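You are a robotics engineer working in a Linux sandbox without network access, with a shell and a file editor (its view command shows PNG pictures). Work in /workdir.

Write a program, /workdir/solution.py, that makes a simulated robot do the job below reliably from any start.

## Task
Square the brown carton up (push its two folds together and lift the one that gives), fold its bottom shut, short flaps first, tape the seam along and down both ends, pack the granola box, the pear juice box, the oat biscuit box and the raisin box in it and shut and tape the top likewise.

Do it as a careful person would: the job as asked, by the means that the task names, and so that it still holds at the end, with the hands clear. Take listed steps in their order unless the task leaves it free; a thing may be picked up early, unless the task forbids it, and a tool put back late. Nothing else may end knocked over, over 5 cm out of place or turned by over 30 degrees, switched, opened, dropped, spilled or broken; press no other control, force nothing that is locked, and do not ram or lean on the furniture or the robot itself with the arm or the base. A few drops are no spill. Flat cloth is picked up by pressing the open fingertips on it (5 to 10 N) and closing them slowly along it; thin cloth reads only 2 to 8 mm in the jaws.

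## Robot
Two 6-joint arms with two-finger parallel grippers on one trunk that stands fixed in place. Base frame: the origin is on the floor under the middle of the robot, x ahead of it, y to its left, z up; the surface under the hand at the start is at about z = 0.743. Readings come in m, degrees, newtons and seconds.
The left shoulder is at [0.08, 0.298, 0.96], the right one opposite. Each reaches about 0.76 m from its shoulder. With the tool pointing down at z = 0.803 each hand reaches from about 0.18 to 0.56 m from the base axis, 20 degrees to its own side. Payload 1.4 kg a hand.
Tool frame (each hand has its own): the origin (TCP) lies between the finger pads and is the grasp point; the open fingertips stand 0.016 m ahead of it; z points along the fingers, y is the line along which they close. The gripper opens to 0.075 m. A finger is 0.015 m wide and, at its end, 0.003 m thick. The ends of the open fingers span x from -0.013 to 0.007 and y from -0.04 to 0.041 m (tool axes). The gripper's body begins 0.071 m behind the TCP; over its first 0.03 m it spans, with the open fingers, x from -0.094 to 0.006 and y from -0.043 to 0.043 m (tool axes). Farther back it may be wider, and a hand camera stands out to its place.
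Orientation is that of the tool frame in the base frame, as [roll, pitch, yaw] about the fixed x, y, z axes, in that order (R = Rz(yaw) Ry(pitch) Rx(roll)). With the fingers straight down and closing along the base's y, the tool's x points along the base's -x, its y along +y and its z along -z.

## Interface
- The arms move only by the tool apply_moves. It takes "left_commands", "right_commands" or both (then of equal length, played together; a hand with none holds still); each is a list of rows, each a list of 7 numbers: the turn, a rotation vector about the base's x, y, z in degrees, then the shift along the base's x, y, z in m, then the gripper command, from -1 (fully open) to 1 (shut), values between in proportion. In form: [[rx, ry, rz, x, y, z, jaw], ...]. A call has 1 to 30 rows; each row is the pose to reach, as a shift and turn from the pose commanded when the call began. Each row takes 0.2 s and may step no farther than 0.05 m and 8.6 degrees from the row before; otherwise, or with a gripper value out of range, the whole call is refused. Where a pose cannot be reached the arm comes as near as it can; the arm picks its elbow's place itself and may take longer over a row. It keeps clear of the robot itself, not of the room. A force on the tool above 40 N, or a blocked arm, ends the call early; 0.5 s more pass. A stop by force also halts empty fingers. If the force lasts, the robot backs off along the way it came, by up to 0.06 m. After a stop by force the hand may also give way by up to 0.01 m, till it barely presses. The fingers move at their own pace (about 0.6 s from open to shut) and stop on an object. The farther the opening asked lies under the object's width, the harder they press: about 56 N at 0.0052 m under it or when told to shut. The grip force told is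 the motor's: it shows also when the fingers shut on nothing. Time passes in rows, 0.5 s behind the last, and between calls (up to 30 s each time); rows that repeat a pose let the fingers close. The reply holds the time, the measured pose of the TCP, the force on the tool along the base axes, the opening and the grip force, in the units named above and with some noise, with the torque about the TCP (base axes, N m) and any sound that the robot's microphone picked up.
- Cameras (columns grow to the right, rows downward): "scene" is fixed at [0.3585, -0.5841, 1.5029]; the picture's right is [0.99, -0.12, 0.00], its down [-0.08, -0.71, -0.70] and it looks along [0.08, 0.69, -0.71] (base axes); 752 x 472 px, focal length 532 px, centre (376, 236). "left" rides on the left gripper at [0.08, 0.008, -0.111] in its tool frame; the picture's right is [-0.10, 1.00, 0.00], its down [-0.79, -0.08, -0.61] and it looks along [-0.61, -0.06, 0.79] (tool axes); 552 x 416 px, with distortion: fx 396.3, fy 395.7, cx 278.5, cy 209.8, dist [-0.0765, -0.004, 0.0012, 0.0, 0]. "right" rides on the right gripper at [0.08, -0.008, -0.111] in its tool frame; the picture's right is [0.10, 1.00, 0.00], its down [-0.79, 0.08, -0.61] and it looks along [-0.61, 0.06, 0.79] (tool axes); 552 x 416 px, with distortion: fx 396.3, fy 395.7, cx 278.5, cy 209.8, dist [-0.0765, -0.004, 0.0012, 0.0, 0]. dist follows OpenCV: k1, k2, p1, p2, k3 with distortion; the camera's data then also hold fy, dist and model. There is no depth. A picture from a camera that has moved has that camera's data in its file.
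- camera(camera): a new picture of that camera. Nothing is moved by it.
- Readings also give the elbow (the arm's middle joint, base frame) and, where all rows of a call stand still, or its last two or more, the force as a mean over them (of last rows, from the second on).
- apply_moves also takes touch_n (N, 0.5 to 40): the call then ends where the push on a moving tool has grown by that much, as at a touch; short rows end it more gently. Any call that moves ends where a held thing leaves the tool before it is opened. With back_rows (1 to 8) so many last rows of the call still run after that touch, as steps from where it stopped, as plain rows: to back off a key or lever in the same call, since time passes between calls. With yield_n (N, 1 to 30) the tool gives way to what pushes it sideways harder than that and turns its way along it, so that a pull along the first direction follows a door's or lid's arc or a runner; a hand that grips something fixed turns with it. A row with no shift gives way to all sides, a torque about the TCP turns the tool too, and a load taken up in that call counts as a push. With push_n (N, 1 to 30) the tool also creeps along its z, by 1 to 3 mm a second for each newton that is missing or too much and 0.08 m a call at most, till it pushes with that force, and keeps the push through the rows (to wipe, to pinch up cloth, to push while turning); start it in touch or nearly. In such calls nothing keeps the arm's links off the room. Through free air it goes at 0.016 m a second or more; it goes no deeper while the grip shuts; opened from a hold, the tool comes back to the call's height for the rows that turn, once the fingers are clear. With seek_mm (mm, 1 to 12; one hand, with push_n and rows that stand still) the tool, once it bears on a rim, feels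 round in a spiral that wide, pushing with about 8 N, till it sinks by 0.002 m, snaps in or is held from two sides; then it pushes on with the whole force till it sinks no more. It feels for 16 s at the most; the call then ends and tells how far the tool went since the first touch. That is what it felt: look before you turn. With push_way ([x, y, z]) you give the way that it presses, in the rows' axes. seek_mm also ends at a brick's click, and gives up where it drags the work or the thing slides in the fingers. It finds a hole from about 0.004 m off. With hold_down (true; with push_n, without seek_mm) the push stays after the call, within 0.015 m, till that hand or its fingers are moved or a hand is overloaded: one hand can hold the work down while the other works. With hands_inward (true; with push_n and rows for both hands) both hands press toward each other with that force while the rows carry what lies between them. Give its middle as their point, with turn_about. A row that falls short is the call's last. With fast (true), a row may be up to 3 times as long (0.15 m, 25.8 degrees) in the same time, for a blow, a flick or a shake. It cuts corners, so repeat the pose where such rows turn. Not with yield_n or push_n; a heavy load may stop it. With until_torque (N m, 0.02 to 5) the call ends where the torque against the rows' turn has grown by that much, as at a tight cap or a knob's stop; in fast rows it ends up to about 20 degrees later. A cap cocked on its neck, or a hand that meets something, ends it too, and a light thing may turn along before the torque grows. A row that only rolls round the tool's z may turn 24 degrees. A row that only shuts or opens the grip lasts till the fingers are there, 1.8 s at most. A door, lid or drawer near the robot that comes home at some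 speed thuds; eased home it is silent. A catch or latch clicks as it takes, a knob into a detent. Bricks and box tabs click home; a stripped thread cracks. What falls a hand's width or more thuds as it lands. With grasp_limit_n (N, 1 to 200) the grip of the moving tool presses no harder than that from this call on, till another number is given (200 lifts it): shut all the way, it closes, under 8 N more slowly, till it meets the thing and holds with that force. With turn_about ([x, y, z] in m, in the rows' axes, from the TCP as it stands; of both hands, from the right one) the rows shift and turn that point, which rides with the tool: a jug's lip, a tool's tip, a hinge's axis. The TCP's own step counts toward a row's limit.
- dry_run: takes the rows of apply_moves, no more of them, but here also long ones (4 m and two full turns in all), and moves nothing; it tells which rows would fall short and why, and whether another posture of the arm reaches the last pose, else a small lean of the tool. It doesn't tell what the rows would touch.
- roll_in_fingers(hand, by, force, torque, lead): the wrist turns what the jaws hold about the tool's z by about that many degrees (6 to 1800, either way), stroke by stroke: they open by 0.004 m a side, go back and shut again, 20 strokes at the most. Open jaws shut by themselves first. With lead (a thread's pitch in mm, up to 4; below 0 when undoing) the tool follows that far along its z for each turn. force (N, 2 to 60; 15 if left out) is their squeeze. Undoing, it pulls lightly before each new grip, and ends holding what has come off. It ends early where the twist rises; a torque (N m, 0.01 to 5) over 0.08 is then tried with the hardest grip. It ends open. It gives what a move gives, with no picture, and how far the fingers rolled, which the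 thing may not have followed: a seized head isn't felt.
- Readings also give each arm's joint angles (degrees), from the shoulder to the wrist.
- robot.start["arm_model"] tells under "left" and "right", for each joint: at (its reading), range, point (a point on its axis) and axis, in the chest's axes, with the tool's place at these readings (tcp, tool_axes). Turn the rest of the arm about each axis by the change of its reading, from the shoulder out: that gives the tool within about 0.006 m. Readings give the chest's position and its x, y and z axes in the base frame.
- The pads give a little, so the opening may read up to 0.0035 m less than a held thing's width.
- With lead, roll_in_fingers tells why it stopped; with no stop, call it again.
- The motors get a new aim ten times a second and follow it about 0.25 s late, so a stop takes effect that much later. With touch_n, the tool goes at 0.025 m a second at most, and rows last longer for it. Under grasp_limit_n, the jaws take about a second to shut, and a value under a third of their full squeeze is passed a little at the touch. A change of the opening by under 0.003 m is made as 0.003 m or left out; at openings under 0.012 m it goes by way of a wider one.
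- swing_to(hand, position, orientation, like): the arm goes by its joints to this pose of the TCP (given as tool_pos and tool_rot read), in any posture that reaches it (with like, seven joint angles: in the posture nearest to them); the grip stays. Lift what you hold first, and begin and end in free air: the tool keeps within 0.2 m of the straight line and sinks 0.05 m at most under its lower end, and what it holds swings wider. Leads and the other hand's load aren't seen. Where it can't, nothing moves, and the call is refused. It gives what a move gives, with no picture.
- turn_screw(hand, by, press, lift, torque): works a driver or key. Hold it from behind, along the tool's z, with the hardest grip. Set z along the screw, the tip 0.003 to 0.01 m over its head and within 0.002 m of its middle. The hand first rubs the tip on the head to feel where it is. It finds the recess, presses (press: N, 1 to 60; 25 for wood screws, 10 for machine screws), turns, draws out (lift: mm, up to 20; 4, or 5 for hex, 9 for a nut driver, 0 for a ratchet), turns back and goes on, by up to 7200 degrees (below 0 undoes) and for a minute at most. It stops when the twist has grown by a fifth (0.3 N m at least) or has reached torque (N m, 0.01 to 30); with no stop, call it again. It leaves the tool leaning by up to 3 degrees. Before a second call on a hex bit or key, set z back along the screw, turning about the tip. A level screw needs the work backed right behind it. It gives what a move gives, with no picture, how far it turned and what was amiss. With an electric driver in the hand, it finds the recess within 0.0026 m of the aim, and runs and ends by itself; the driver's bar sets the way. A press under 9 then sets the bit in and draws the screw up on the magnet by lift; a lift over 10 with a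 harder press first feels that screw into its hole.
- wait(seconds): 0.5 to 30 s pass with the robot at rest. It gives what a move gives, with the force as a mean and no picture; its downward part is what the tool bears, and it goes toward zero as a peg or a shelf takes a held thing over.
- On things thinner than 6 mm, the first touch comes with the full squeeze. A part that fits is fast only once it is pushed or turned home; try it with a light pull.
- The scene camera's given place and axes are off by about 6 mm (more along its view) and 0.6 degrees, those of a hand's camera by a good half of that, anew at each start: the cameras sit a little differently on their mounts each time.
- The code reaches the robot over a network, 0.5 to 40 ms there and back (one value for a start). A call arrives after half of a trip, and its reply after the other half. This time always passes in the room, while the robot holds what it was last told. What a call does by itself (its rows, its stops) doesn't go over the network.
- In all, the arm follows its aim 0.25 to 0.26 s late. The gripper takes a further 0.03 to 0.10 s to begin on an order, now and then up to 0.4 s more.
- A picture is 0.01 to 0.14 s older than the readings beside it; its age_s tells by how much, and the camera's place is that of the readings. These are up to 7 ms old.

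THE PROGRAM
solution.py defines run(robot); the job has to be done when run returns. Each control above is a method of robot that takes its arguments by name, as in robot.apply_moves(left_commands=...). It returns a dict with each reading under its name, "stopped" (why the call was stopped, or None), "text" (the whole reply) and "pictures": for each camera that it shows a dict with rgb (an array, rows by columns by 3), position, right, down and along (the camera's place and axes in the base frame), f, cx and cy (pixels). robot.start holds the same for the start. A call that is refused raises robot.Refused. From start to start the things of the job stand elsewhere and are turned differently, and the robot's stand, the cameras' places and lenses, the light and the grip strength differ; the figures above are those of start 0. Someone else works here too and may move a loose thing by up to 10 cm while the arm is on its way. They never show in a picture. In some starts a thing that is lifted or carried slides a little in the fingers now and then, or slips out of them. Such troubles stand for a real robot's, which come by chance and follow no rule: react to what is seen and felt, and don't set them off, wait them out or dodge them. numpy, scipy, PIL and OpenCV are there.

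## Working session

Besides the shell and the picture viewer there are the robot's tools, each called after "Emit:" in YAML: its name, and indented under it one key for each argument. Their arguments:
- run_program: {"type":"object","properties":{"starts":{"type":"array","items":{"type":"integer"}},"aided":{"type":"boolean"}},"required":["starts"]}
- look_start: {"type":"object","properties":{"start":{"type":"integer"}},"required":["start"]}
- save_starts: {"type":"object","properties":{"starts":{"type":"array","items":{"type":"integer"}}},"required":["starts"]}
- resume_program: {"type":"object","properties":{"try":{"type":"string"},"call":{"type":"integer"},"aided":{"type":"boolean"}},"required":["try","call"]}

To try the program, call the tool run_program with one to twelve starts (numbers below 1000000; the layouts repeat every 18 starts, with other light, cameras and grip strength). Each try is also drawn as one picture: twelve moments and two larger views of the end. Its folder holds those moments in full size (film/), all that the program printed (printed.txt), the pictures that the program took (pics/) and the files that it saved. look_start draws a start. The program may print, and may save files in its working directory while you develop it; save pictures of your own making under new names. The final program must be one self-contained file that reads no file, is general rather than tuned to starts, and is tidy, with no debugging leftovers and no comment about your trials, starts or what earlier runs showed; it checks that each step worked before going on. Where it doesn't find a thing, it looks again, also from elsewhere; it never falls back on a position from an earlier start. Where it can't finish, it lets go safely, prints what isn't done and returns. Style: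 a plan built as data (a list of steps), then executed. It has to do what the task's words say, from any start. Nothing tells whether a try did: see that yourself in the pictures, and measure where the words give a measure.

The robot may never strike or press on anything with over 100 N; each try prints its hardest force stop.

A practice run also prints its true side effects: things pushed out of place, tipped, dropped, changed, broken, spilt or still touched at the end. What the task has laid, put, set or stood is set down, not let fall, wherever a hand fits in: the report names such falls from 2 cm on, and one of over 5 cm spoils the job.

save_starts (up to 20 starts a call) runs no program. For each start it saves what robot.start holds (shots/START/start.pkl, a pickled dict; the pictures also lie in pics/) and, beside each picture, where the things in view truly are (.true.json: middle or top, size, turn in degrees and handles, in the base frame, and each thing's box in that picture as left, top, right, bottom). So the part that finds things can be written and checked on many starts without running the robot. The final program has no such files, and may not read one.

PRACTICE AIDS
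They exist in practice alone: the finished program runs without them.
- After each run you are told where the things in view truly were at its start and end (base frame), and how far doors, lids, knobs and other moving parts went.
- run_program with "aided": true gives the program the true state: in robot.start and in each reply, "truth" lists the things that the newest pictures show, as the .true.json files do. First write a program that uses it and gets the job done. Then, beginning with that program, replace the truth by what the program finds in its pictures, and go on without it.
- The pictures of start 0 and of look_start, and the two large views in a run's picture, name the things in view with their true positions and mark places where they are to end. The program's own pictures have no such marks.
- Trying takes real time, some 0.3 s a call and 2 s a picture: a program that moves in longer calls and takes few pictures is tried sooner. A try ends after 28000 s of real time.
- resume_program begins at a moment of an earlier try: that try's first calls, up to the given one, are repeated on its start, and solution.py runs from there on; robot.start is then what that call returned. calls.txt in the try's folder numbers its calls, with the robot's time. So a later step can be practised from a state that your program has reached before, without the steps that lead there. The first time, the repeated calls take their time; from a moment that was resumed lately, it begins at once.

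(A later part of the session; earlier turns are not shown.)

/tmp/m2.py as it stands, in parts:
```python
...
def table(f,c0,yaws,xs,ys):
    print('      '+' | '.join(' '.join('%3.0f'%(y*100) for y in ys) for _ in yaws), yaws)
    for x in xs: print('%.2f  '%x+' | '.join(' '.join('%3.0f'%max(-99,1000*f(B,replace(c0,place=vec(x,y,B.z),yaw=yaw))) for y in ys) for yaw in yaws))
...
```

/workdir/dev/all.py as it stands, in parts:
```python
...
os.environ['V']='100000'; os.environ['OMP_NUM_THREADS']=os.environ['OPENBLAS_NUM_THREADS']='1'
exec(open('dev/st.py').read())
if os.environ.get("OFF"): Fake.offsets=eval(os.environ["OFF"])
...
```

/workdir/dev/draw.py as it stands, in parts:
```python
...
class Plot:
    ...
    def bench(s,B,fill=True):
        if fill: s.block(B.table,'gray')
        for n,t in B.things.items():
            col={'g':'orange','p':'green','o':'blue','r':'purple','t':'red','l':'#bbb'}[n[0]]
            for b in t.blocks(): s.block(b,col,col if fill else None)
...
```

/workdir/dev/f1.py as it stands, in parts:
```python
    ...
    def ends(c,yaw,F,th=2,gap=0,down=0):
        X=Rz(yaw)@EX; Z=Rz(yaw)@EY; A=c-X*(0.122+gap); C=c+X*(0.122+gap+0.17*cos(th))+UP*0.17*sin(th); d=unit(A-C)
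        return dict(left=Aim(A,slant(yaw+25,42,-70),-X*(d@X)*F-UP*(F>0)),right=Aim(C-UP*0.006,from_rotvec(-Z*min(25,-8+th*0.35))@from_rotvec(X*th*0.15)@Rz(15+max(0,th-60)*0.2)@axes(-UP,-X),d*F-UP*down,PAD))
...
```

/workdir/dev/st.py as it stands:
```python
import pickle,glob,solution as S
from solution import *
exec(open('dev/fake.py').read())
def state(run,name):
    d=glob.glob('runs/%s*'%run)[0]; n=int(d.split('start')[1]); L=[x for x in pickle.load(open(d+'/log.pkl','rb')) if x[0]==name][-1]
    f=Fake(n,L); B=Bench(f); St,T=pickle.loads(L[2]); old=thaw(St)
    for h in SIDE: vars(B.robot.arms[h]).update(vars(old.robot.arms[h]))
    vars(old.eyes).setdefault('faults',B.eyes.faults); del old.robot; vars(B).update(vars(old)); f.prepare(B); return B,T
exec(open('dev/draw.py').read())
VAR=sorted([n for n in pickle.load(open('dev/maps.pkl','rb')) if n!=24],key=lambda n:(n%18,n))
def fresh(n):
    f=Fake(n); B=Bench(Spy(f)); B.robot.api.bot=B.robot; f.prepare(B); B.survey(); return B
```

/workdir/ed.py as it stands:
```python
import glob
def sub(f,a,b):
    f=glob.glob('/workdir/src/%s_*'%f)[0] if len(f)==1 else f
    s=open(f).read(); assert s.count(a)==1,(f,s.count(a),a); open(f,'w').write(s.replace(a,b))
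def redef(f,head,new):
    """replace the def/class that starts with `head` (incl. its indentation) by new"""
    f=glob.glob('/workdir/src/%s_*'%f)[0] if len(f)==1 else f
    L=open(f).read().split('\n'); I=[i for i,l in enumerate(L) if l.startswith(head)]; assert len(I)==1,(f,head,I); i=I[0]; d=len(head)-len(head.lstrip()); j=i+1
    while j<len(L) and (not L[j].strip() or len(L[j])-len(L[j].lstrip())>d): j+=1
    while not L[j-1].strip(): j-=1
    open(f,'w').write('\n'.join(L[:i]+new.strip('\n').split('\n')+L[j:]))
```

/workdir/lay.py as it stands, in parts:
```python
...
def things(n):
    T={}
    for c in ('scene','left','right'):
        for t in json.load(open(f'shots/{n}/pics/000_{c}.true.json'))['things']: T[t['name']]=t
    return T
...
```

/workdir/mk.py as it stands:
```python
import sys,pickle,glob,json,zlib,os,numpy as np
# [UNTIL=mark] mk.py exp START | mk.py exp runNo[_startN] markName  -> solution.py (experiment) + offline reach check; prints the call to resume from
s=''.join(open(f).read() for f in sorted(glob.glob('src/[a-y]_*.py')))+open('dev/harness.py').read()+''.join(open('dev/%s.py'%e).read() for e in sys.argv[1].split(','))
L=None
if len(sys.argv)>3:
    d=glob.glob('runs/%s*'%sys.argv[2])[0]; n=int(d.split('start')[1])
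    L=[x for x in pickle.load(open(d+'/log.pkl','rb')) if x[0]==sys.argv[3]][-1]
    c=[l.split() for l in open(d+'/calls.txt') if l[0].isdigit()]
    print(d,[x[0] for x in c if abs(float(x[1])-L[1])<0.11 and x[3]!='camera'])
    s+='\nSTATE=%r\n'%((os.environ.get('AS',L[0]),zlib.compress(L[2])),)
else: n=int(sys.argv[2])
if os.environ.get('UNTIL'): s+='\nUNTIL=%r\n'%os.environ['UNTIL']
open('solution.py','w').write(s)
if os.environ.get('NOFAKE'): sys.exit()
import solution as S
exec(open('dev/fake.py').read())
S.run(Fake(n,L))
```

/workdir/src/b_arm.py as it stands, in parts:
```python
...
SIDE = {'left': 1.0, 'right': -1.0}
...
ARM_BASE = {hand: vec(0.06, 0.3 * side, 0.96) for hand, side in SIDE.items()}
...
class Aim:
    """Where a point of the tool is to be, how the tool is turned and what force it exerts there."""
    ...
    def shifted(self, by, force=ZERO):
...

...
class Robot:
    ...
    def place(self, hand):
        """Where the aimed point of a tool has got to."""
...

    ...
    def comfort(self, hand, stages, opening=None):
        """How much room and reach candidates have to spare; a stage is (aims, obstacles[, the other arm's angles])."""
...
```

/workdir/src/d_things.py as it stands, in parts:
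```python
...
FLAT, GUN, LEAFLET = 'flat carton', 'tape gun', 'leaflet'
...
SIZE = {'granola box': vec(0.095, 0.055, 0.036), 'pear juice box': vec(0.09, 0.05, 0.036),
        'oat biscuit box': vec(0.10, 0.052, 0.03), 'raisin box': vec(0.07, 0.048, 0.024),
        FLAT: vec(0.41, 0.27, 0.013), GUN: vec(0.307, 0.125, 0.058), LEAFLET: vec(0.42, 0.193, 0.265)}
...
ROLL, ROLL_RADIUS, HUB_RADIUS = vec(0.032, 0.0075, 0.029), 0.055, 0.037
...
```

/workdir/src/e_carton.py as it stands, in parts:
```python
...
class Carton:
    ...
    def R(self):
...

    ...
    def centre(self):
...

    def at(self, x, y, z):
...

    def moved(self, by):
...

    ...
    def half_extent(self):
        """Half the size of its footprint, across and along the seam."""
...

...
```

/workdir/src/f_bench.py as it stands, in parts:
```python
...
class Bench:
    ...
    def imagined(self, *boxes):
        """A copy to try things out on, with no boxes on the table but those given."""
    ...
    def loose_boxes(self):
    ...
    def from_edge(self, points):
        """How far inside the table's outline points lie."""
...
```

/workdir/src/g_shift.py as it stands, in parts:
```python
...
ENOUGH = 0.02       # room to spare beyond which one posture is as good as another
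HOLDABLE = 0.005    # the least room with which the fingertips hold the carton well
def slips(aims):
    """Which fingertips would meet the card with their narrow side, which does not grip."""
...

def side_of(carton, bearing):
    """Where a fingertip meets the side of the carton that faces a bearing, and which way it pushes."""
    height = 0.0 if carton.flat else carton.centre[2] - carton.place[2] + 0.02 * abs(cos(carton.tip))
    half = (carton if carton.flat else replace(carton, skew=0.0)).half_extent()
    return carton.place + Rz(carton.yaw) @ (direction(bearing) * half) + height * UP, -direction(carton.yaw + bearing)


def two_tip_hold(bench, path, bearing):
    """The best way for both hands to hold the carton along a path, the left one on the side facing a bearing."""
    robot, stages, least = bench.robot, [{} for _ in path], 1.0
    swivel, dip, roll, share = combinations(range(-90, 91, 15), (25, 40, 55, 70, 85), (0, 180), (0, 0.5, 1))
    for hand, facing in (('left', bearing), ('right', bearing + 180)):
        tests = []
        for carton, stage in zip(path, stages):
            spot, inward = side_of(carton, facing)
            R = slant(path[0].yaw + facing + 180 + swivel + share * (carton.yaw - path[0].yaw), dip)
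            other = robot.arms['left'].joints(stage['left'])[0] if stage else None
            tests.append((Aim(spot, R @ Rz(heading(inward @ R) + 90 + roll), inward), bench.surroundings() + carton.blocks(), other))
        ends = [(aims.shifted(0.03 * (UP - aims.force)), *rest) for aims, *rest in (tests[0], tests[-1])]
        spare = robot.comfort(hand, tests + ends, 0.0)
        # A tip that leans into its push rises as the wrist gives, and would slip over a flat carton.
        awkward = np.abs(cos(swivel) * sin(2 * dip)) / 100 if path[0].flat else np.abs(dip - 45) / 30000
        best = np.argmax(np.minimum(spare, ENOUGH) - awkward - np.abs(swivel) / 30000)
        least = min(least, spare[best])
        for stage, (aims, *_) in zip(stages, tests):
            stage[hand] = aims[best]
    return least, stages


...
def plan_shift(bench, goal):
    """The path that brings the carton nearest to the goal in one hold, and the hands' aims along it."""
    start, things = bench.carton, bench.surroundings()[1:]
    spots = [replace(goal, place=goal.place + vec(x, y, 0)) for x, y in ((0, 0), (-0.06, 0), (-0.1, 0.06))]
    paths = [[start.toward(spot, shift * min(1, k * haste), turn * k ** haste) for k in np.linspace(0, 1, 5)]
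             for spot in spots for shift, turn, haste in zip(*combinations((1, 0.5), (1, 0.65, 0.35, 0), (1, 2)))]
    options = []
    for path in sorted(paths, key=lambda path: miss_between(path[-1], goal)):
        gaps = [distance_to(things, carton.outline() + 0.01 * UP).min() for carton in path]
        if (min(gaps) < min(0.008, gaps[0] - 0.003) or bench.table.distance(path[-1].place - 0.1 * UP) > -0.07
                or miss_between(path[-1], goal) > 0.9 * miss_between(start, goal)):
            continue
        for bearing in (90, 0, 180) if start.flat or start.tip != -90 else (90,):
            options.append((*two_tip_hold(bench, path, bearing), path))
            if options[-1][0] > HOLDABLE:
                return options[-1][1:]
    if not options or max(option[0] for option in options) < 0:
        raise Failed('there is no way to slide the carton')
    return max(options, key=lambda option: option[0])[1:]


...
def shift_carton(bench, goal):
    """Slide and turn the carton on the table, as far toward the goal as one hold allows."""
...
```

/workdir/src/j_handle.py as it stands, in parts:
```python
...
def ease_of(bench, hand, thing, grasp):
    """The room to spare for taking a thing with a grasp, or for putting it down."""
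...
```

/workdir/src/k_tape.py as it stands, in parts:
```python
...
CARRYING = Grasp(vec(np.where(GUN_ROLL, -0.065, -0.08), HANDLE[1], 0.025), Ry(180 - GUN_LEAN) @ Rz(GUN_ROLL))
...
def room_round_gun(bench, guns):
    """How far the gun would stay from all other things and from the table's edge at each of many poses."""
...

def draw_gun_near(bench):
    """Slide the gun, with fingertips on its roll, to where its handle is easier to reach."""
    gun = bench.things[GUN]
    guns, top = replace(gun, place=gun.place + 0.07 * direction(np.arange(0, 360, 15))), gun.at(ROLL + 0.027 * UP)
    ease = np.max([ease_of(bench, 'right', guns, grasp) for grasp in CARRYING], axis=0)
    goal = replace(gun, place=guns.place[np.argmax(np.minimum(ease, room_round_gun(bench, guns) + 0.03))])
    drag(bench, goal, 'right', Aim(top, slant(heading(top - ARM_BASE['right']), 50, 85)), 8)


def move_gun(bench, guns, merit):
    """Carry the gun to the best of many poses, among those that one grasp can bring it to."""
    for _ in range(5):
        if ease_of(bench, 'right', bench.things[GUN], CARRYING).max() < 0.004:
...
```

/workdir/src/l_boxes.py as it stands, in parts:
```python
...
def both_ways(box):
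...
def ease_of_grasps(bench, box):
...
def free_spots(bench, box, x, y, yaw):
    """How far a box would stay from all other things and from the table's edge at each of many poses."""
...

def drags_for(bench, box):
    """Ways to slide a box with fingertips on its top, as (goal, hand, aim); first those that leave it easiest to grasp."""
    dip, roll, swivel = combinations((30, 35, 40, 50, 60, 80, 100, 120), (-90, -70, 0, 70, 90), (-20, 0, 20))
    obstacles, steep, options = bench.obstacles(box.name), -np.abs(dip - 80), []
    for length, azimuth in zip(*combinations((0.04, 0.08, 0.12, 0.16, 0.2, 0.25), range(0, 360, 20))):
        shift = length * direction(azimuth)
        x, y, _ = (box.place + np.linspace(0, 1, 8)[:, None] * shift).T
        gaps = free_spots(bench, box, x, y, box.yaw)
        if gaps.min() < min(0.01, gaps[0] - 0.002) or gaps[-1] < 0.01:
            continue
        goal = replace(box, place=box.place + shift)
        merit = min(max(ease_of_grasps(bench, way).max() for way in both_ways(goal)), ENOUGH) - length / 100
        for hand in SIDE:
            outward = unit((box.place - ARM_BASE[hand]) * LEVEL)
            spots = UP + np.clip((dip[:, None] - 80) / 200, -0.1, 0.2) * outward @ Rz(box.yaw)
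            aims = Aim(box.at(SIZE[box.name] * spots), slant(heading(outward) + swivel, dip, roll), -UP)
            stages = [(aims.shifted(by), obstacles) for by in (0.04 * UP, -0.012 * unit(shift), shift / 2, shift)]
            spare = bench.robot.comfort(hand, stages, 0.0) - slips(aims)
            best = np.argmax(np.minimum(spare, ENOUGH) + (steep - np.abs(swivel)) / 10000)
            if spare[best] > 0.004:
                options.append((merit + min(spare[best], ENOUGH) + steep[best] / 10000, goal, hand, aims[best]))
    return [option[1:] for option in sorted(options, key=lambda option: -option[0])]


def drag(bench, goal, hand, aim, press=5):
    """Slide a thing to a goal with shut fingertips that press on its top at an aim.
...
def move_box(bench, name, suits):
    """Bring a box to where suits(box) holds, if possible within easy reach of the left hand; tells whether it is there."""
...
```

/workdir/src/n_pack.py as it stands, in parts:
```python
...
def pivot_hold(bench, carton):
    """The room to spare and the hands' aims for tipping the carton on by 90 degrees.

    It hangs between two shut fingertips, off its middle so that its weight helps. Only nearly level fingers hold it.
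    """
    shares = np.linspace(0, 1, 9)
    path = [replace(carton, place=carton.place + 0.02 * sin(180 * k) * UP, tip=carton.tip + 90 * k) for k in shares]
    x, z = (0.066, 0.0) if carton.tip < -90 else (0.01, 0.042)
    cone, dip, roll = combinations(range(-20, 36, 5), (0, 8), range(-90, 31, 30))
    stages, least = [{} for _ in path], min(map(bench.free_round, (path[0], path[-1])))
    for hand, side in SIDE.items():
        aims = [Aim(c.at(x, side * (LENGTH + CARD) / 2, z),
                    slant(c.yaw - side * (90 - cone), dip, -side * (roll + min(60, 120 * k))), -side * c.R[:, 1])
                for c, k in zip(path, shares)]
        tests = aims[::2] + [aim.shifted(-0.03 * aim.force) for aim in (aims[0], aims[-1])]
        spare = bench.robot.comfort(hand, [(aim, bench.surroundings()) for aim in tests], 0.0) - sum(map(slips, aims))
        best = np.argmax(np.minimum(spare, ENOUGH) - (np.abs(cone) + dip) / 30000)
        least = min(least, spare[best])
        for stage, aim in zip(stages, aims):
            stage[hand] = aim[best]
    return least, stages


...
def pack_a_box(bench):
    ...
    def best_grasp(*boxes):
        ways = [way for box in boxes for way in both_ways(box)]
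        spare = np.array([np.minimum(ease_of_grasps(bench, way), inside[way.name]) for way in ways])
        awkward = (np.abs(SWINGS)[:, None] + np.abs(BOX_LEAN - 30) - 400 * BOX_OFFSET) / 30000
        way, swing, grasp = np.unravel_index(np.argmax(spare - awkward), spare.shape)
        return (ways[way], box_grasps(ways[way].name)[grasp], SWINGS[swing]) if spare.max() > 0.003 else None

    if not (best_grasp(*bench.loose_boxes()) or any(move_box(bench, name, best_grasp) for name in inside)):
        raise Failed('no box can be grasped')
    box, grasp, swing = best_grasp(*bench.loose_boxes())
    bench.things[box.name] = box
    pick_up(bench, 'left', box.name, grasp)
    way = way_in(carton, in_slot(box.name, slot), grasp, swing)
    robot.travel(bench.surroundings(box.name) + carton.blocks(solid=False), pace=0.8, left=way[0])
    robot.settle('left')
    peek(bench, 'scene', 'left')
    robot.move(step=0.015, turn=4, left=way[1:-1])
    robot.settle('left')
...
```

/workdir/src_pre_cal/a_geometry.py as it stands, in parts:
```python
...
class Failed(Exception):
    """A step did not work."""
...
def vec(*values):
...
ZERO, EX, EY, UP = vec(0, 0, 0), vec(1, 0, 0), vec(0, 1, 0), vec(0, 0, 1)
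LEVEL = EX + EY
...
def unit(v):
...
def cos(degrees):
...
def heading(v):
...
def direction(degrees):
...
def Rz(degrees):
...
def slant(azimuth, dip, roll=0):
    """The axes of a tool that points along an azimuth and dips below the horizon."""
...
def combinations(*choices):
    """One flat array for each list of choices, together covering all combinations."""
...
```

```bash
cd /workdir && python3 - <<'E'
exec(open('ed.py').read())
redef('g','def side_of(','''def side_of(carton, bearing, aside):
    """Where a fingertip meets the side of the carton that faces a bearing, and which way it pushes."""
    height = 0.0 if carton.flat else carton.centre[2] - carton.place[2] + 0.02 * abs(cos(carton.tip))
    spot = Rz(bearing) @ vec(1, aside, 0) * (carton if carton.flat else replace(carton, skew=0.0)).half_extent()
    return carton.place + Rz(carton.yaw) @ spot + height * UP, -direction(carton.yaw + bearing)
''')
sub('g','def two_tip_hold(bench, path, bearing):','def two_tip_hold(bench, path, bearing, aside=0.0):')
sub('g','side_of(carton, facing)','side_of(carton, facing, aside * SIDE[hand])')
sub('g','''        ends = [(aims.shifted(0.03 * (UP - aims.force)), *rest) for aims, *rest in (tests[0], tests[-1])]
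''','''        ends = [(aims.shifted(-0.03 * aims.force), *rest) for aims, *rest in (tests[0], tests[-1])]
''')
sub('g','''        for bearing in (90, 0, 180) if start.flat or start.tip != -90 else (90,):
            options.append((*two_tip_hold(bench, path, bearing), path))
            if options[-1][0] > HOLDABLE:
''','''        for aside, bearing in itertools.product(asides, bearings):
            options.append((*two_tip_hold(bench, path, bearing, aside), path))
            if options[-1][0] > (3 if start.flat else 1) * HOLDABLE:
''')
sub('g','''    options = []
    for path in sorted(''','''    options, asides = [], (0, 0.65, -0.65) if start.flat else (0,)
    bearings = (90, 0, 180) if start.flat or start.tip != -90 else (90,)
    for path in sorted(''')
redef('l','def drags_for(','''def drag_aim(bench, hand, thing, shift):
    """The merit of the best way for shut fingertips to slide a thing by a shift, and their aim; 0 where there is none."""
    dip, roll, swivel = combinations((30, 35, 40, 50, 60, 80, 100, 120), (-90, -70, 0, 70, 90), (-20, 0, 20))
    outward = unit((thing.place - ARM_BASE[hand]) * LEVEL)
    spots = SIZE[thing.name] * (UP + np.clip((dip[:, None] - 80) / 200, -0.1, 0.2) * outward @ Rz(thing.yaw))
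    aims = Aim(thing.at(ROLL + 0.027 * UP if thing.name == GUN else spots), slant(heading(outward) + swivel, dip, roll), -UP)
    obstacles = bench.obstacles(thing.name)
    stages = [(aims.shifted(by), obstacles) for by in (0.04 * UP, -0.012 * unit(shift), shift / 2, shift)]
    spare = bench.robot.comfort(hand, stages, 0.0) - slips(aims)
    merit = (spare > 0.004) * (1 + np.minimum(spare, ENOUGH) - (np.abs(dip - 80) + np.abs(swivel)) / 10000)
    return merit.max(), aims[merit.argmax()]


def drags_for(bench, box):
    """Ways to slide a box with fingertips on its top, as (goal, hand, aim); first those that leave it easiest to grasp."""
    options = []
    for length, azimuth in zip(*combinations((0.04, 0.08, 0.12, 0.16, 0.2, 0.25), range(0, 360, 20))):
        shift = length * direction(azimuth)
        x, y, _ = (box.place + np.linspace(0, 1, 8)[:, None] * shift).T
        gaps = free_spots(bench, box, x, y, box.yaw)
        if gaps.min() < min(0.01, gaps[0] - 0.002) or gaps[-1] < 0.01:
            continue
        goal = replace(box, place=box.place + shift)
        ease = min(max(ease_of_grasps(bench, way).max() for way in both_ways(goal)), ENOUGH)
        for hand in SIDE:
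            merit, aim = drag_aim(bench, hand, box, shift)
            if merit:
                options.append((merit + ease - length / 100, goal, hand, aim))
    return [option[1:] for option in sorted(options, key=lambda option: -option[0])]
''')
redef('k','def draw_gun_near(','''def draw_gun_near(bench):
    """Slide the gun, with fingertips on its roll, to where its handle is easier to reach."""
    gun, shifts = bench.things[GUN], 0.07 * direction(np.arange(0, 360, 15))
    guns = replace(gun, place=gun.place + shifts)
    ease = np.max([ease_of(bench, 'right', guns, grasp) for grasp in CARRYING], axis=0)
    for shift in shifts[np.argsort(-np.minimum(ease, room_round_gun(bench, guns)))][:8]:
        merit, aim = drag_aim(bench, 'right', gun, shift)
        if merit:
            drag(bench, replace(gun, place=gun.place + shift), 'right', aim, 8)
            return
    raise Failed('the tape gun is out of reach')
''')
sub('n','''        raise Failed('no box can be grasped')
''','''        shift_carton(bench, carton.moved(-0.15 * bench.table.R[:, 1]))
        move_box(bench, bench.loose_boxes()[0].name, lambda moved: moved.place[1] > 0.14)
        raise Failed('the carton was in the way of a box')
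''')
E
NOFAKE=1 python3 mk.py p 0; cat > /tmp/t1.py <<'E'
exec(open('dev/st.py').read())
import time
for run,m,g in (('098_start11','rec1',(.35,-.06,-5)),('098_start11','rec3',(.35,-.06,-5)),('098_start25','rec2',(.45,-.16,0)),('093_start19','survey',(.45,-.2,0))):
    B,T=state(run,m); t=time.time(); B=B.imagined()
    st,path=S.plan_shift(B,replace(B.carton,place=vec(*g[:2],B.z),yaw=g[2]))
    print([(b,a,round(two_tip_hold(B,path,b,a)[0],3)) for a in (0,.65,-.65) for b in (90,0,180)],round(time.time()-t),[B.from_edge(a.p).round(3) for s in (st[0],st[-1]) for a in s.values()])
E
python3 /tmp/t1.py | sed 's/np.float64//g'
```

```text
  > plan_shift (0.28 -0.17 -59) -> (0.35 -0.06 -24)
[(90, 0, (-0.0)), (0, 0, (-0.177)), (180, 0, (0.008)), (90, 0.65, (-0.001)), (0, 0.65, (-0.176)), (180, 0.65, (-0.009)), (90, -0.65, (-0.002)), (0, -0.65, (-0.166)), (180, -0.65, (0.01))] 10 [(0.096), (0.346), (-0.003), (0.262)]
  > plan_shift (0.30 -0.08 -52) -> (0.35 -0.06 -21)
[(90, 0, (-0.002)), (0, 0, (-0.099)), (180, 0, (0.006)), (90, 0.65, (-0.002)), (0, 0.65, (-0.097)), (180, 0.65, (-0.002)), (90, -0.65, (-0.0)), (0, -0.65, (-0.089)), (180, -0.65, (0.016))] 1 [(0.042), (0.302), (-0.007), (0.255)]
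  > plan_shift (0.40 -0.30 18) -> (0.45 -0.16 0)
[(90, 0, (-0.003)), (0, 0, (-0.017)), (180, 0, (-0.037)), (90, 0.65, (0.013)), (0, 0.65, (-0.003)), (180, 0.65, (-0.08)), (90, -0.65, (0.016)), (0, -0.65, (-0.138)), (180, -0.65, (-0.037))] 0 [(0.147), (0.336), (0.244), (0.309)]
  > plan_shift (0.34 -0.36 -34) -> (0.39 -0.20 0)
[(90, 0, (0.016)), (0, 0, (-0.274)), (180, 0, (-0.001)), (90, 0.65, (0.019)), (0, 0.65, (-0.258)), (180, 0.65, (-0.013)), (90, -0.65, (-0.013)), (0, -0.65, (-0.319)), (180, -0.65, (0.017))] 0 [(0.31), (0.142), (0.213), (0.285)]
```

```bash
cd /workdir && python3 - <<'E'
exec(open('ed.py').read())
sub('g','''        least = min(least, spare[best])
''','''        least = min(least, spare[best], bench.from_edge(ends[0][0].p) if path[0].flat else 1.0)
''')
E
UNTIL=pack4 V=2000 timeout 250 python3 mk.py p 098_start15 pack3 | grep -v lag; V=5000 timeout 300 python3 mk.py p 098_start7 longs | grep -v -E "lag|packed|pinch"
```

```text
runs/098_start15 ['596']
  > choose_station (0.40 -0.02 -38) -> (0.40 -0.02 -38) spare 0.016 
  > plan_shift (0.40 -0.02 -38) -> (0.36 -0.17 -38)
  > drag oat biscuit box (0.64 0.03 89) -> (0.56 0.06 89) left z [ 0.45 -0.21 -0.87] nx -0.00
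  > pick_up oat biscuit box (0.56 0.06 269) off 0.000 dip 50
  > put_down (0.45 0.23 -10)
pack a box: the carton was in the way of a box
== mark fail1 983.4 cpu 5
== mark rec1 991.7 cpu 5
  > choose_station (0.36 -0.17 -38) -> (0.41 -0.03 -40) spare 0.016 
  > plan_shift (0.36 -0.17 -38) -> (0.41 -0.03 -40)
  > pick_up oat biscuit box (0.45 0.23 -10) off -0.015 dip 70
      oat biscuit box [-0.015  0.     0.022] [  0. 160.   0.] -12 [-0. -0.  0.]
     packed:
== mark pack4 1050.7 cpu 7
== mark end 1050.7 cpu 7

runs/098_start7 ['267']
  > choose_station (0.43 -0.01 56) -> (0.43 -0.01 56) spare 0.007 
  > drag tape gun (0.73 -0.12 55) -> (0.68 -0.17 55) right z [ 0.71  0.5  -0.5 ] nx -0.00
  > drag tape gun (0.68 -0.17 55) -> (0.66 -0.10 55) right z [ 0.5  -0.07 -0.87] nx -0.00
  > pick_up tape gun (0.66 -0.10 55) off -0.080 dip 56
  > put_down (0.60 -0.17 70)
  > pick_up tape gun (0.60 -0.17 70) off -0.060 dip 80
  > put_down (0.60 -0.17 70)
== mark tape 611.2 cpu 4
  > choose_station (0.43 -0.01 56) -> (0.41 0.04 0) spare 0.015 
  > plan_shift (0.43 -0.01 56) -> (0.41 0.04 0)
  > choose_station (0.41 0.04 0) -> (0.41 0.04 0) spare 0.015 
  > pick_up granola box (0.27 0.37 24) off 0.015 dip 90
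  > put_down (0.40 0.33 5)
== mark flip 693.7 cpu 7
  > choose_station (0.41 0.04 0) -> (0.50 0.01 -40) spare 0.018 
  > plan_shift (0.41 0.04 0) -> (0.50 0.01 -40)
  > pick_up granola box (0.40 0.33 5) off -0.015 dip 70
      granola box [-0.015  0.     0.028] [  0. 160.   0.] -24 [-0.  0. -0.]
== mark pack1 754.1 cpu 9
  > choose_station (0.50 0.01 -40) -> (0.50 0.01 -40) spare 0.018 
  > pick_up oat biscuit box (0.40 0.46 75) off 0.015 dip 45
      oat biscuit box [0.015 0.    0.022] [  0. 135.   0.] -24 [-0. -0. -0.]
== mark pack2 797.9 cpu 10
  > choose_station (0.50 0.01 -40) -> (0.50 0.01 -40) spare 0.020 
  > pick_up raisin box (0.48 0.57 33) off 0.000 dip 70
      raisin box [0.    0.    0.021] [  0. 160.   0.] -24 [-0.  0. -0.]
== mark pack3 835.4 cpu 11
  > choose_station (0.50 0.01 -40) -> (0.50 0.01 -40) spare 0.020 
  > drag pear juice box (0.17 0.44 96) -> (0.25 0.41 96) left z [-0.32 -0.39 -0.87] nx 0.17
  > pick_up pear juice box (0.25 0.41 96) off 0.000 dip 60
      pear juice box [0.    0.    0.028] [  0. 150.   0.] -24 [-0.  0. -0.]
== mark pack4 901.5 cpu 13
  > choose_station (0.50 0.01 -40) -> (0.50 0.01 -40) spare 0.016 
  > choose_station (0.50 0.01 -40) -> (0.50 0.01 -40) spare 0.022 
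  > choose_station (0.50 0.01 -40) -> (0.43 0.02 0) spare 0.021 
  > plan_shift (0.50 0.01 -40) -> (0.43 0.02 0)
== mark shorts2 985.6 cpu 15
  > choose_station (0.43 0.02 0) -> (0.46 0.01 56) spare 0.010 
  > plan_shift (0.43 0.02 0) -> (0.44 0.02 56)
  > plan_shift (0.44 0.02 56) -> (0.46 0.01 56)
  > choose_station (0.46 0.01 56) -> (0.46 0.01 56) spare 0.023 
== mark longs2 1088.3 cpu 19
  > choose_station (0.46 0.01 56) -> (0.46 0.01 56) spare 0.010 
  > pick_up tape gun (0.60 -0.17 70) off -0.060 dip 80
  > put_down (0.60 -0.17 70)
== mark tape2 1191.0 cpu 20
  > pick_up tape gun (0.60 -0.17 70) off -0.080 dip 56
  > put_down (0.72 -0.12 35)
== mark home 1212.7 cpu 20
== mark clear 1217.8 cpu 20
== mark end 1217.8 cpu 20
```

```bash
cd /workdir && wc -l src/*.py && cat mk.py
```

```text
   118 src/a_geometry.py
   397 src/b_arm.py
   199 src/c_view.py
   276 src/d_things.py
   114 src/e_carton.py
   147 src/f_bench.py
   108 src/g_shift.py
   171 src/h_square.py
   206 src/i_fold.py
   131 src/j_handle.py
   232 src/k_tape.py
   120 src/l_boxes.py
    72 src/m_station.py
   137 src/n_pack.py
    99 src/y_plan.py
  2527 total
import sys,pickle,glob,json,zlib,os,numpy as np
# [UNTIL=mark] mk.py exp START | mk.py exp runNo[_startN] markName  -> solution.py (experiment) + offline reach check; prints the call to resume from
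s=''.join(open(f).read() for f in sorted(glob.glob('src/[a-y]_*.py')))+open('dev/harness.py').read()+''.join(open('dev/%s.py'%e).read() for e in sys.argv[1].split(','))
L=None
if len(sys.argv)>3:
    d=glob.glob('runs/%s*'%sys.argv[2])[0]; n=int(d.split('start')[1])
    L=[x for x in pickle.load(open(d+'/log.pkl','rb')) if x[0]==sys.argv[3]][-1]
    c=[l.split() for l in open(d+'/calls.txt') if l[0].isdigit()]
    print(d,[x[0] for x in c if abs(float(x[1])-L[1])<0.11 and x[3]!='camera'])
    s+='\nSTATE=%r\n'%((os.environ.get('AS',L[0]),zlib.compress(L[2])),)
else: n=int(sys.argv[2])
if os.environ.get('UNTIL'): s+='\nUNTIL=%r\n'%os.environ['UNTIL']
open('solution.py','w').write(s)
if os.environ.get('NOFAKE'): sys.exit()
import solution as S
exec(open('dev/fake.py').read())
S.run(Fake(n,L))
```

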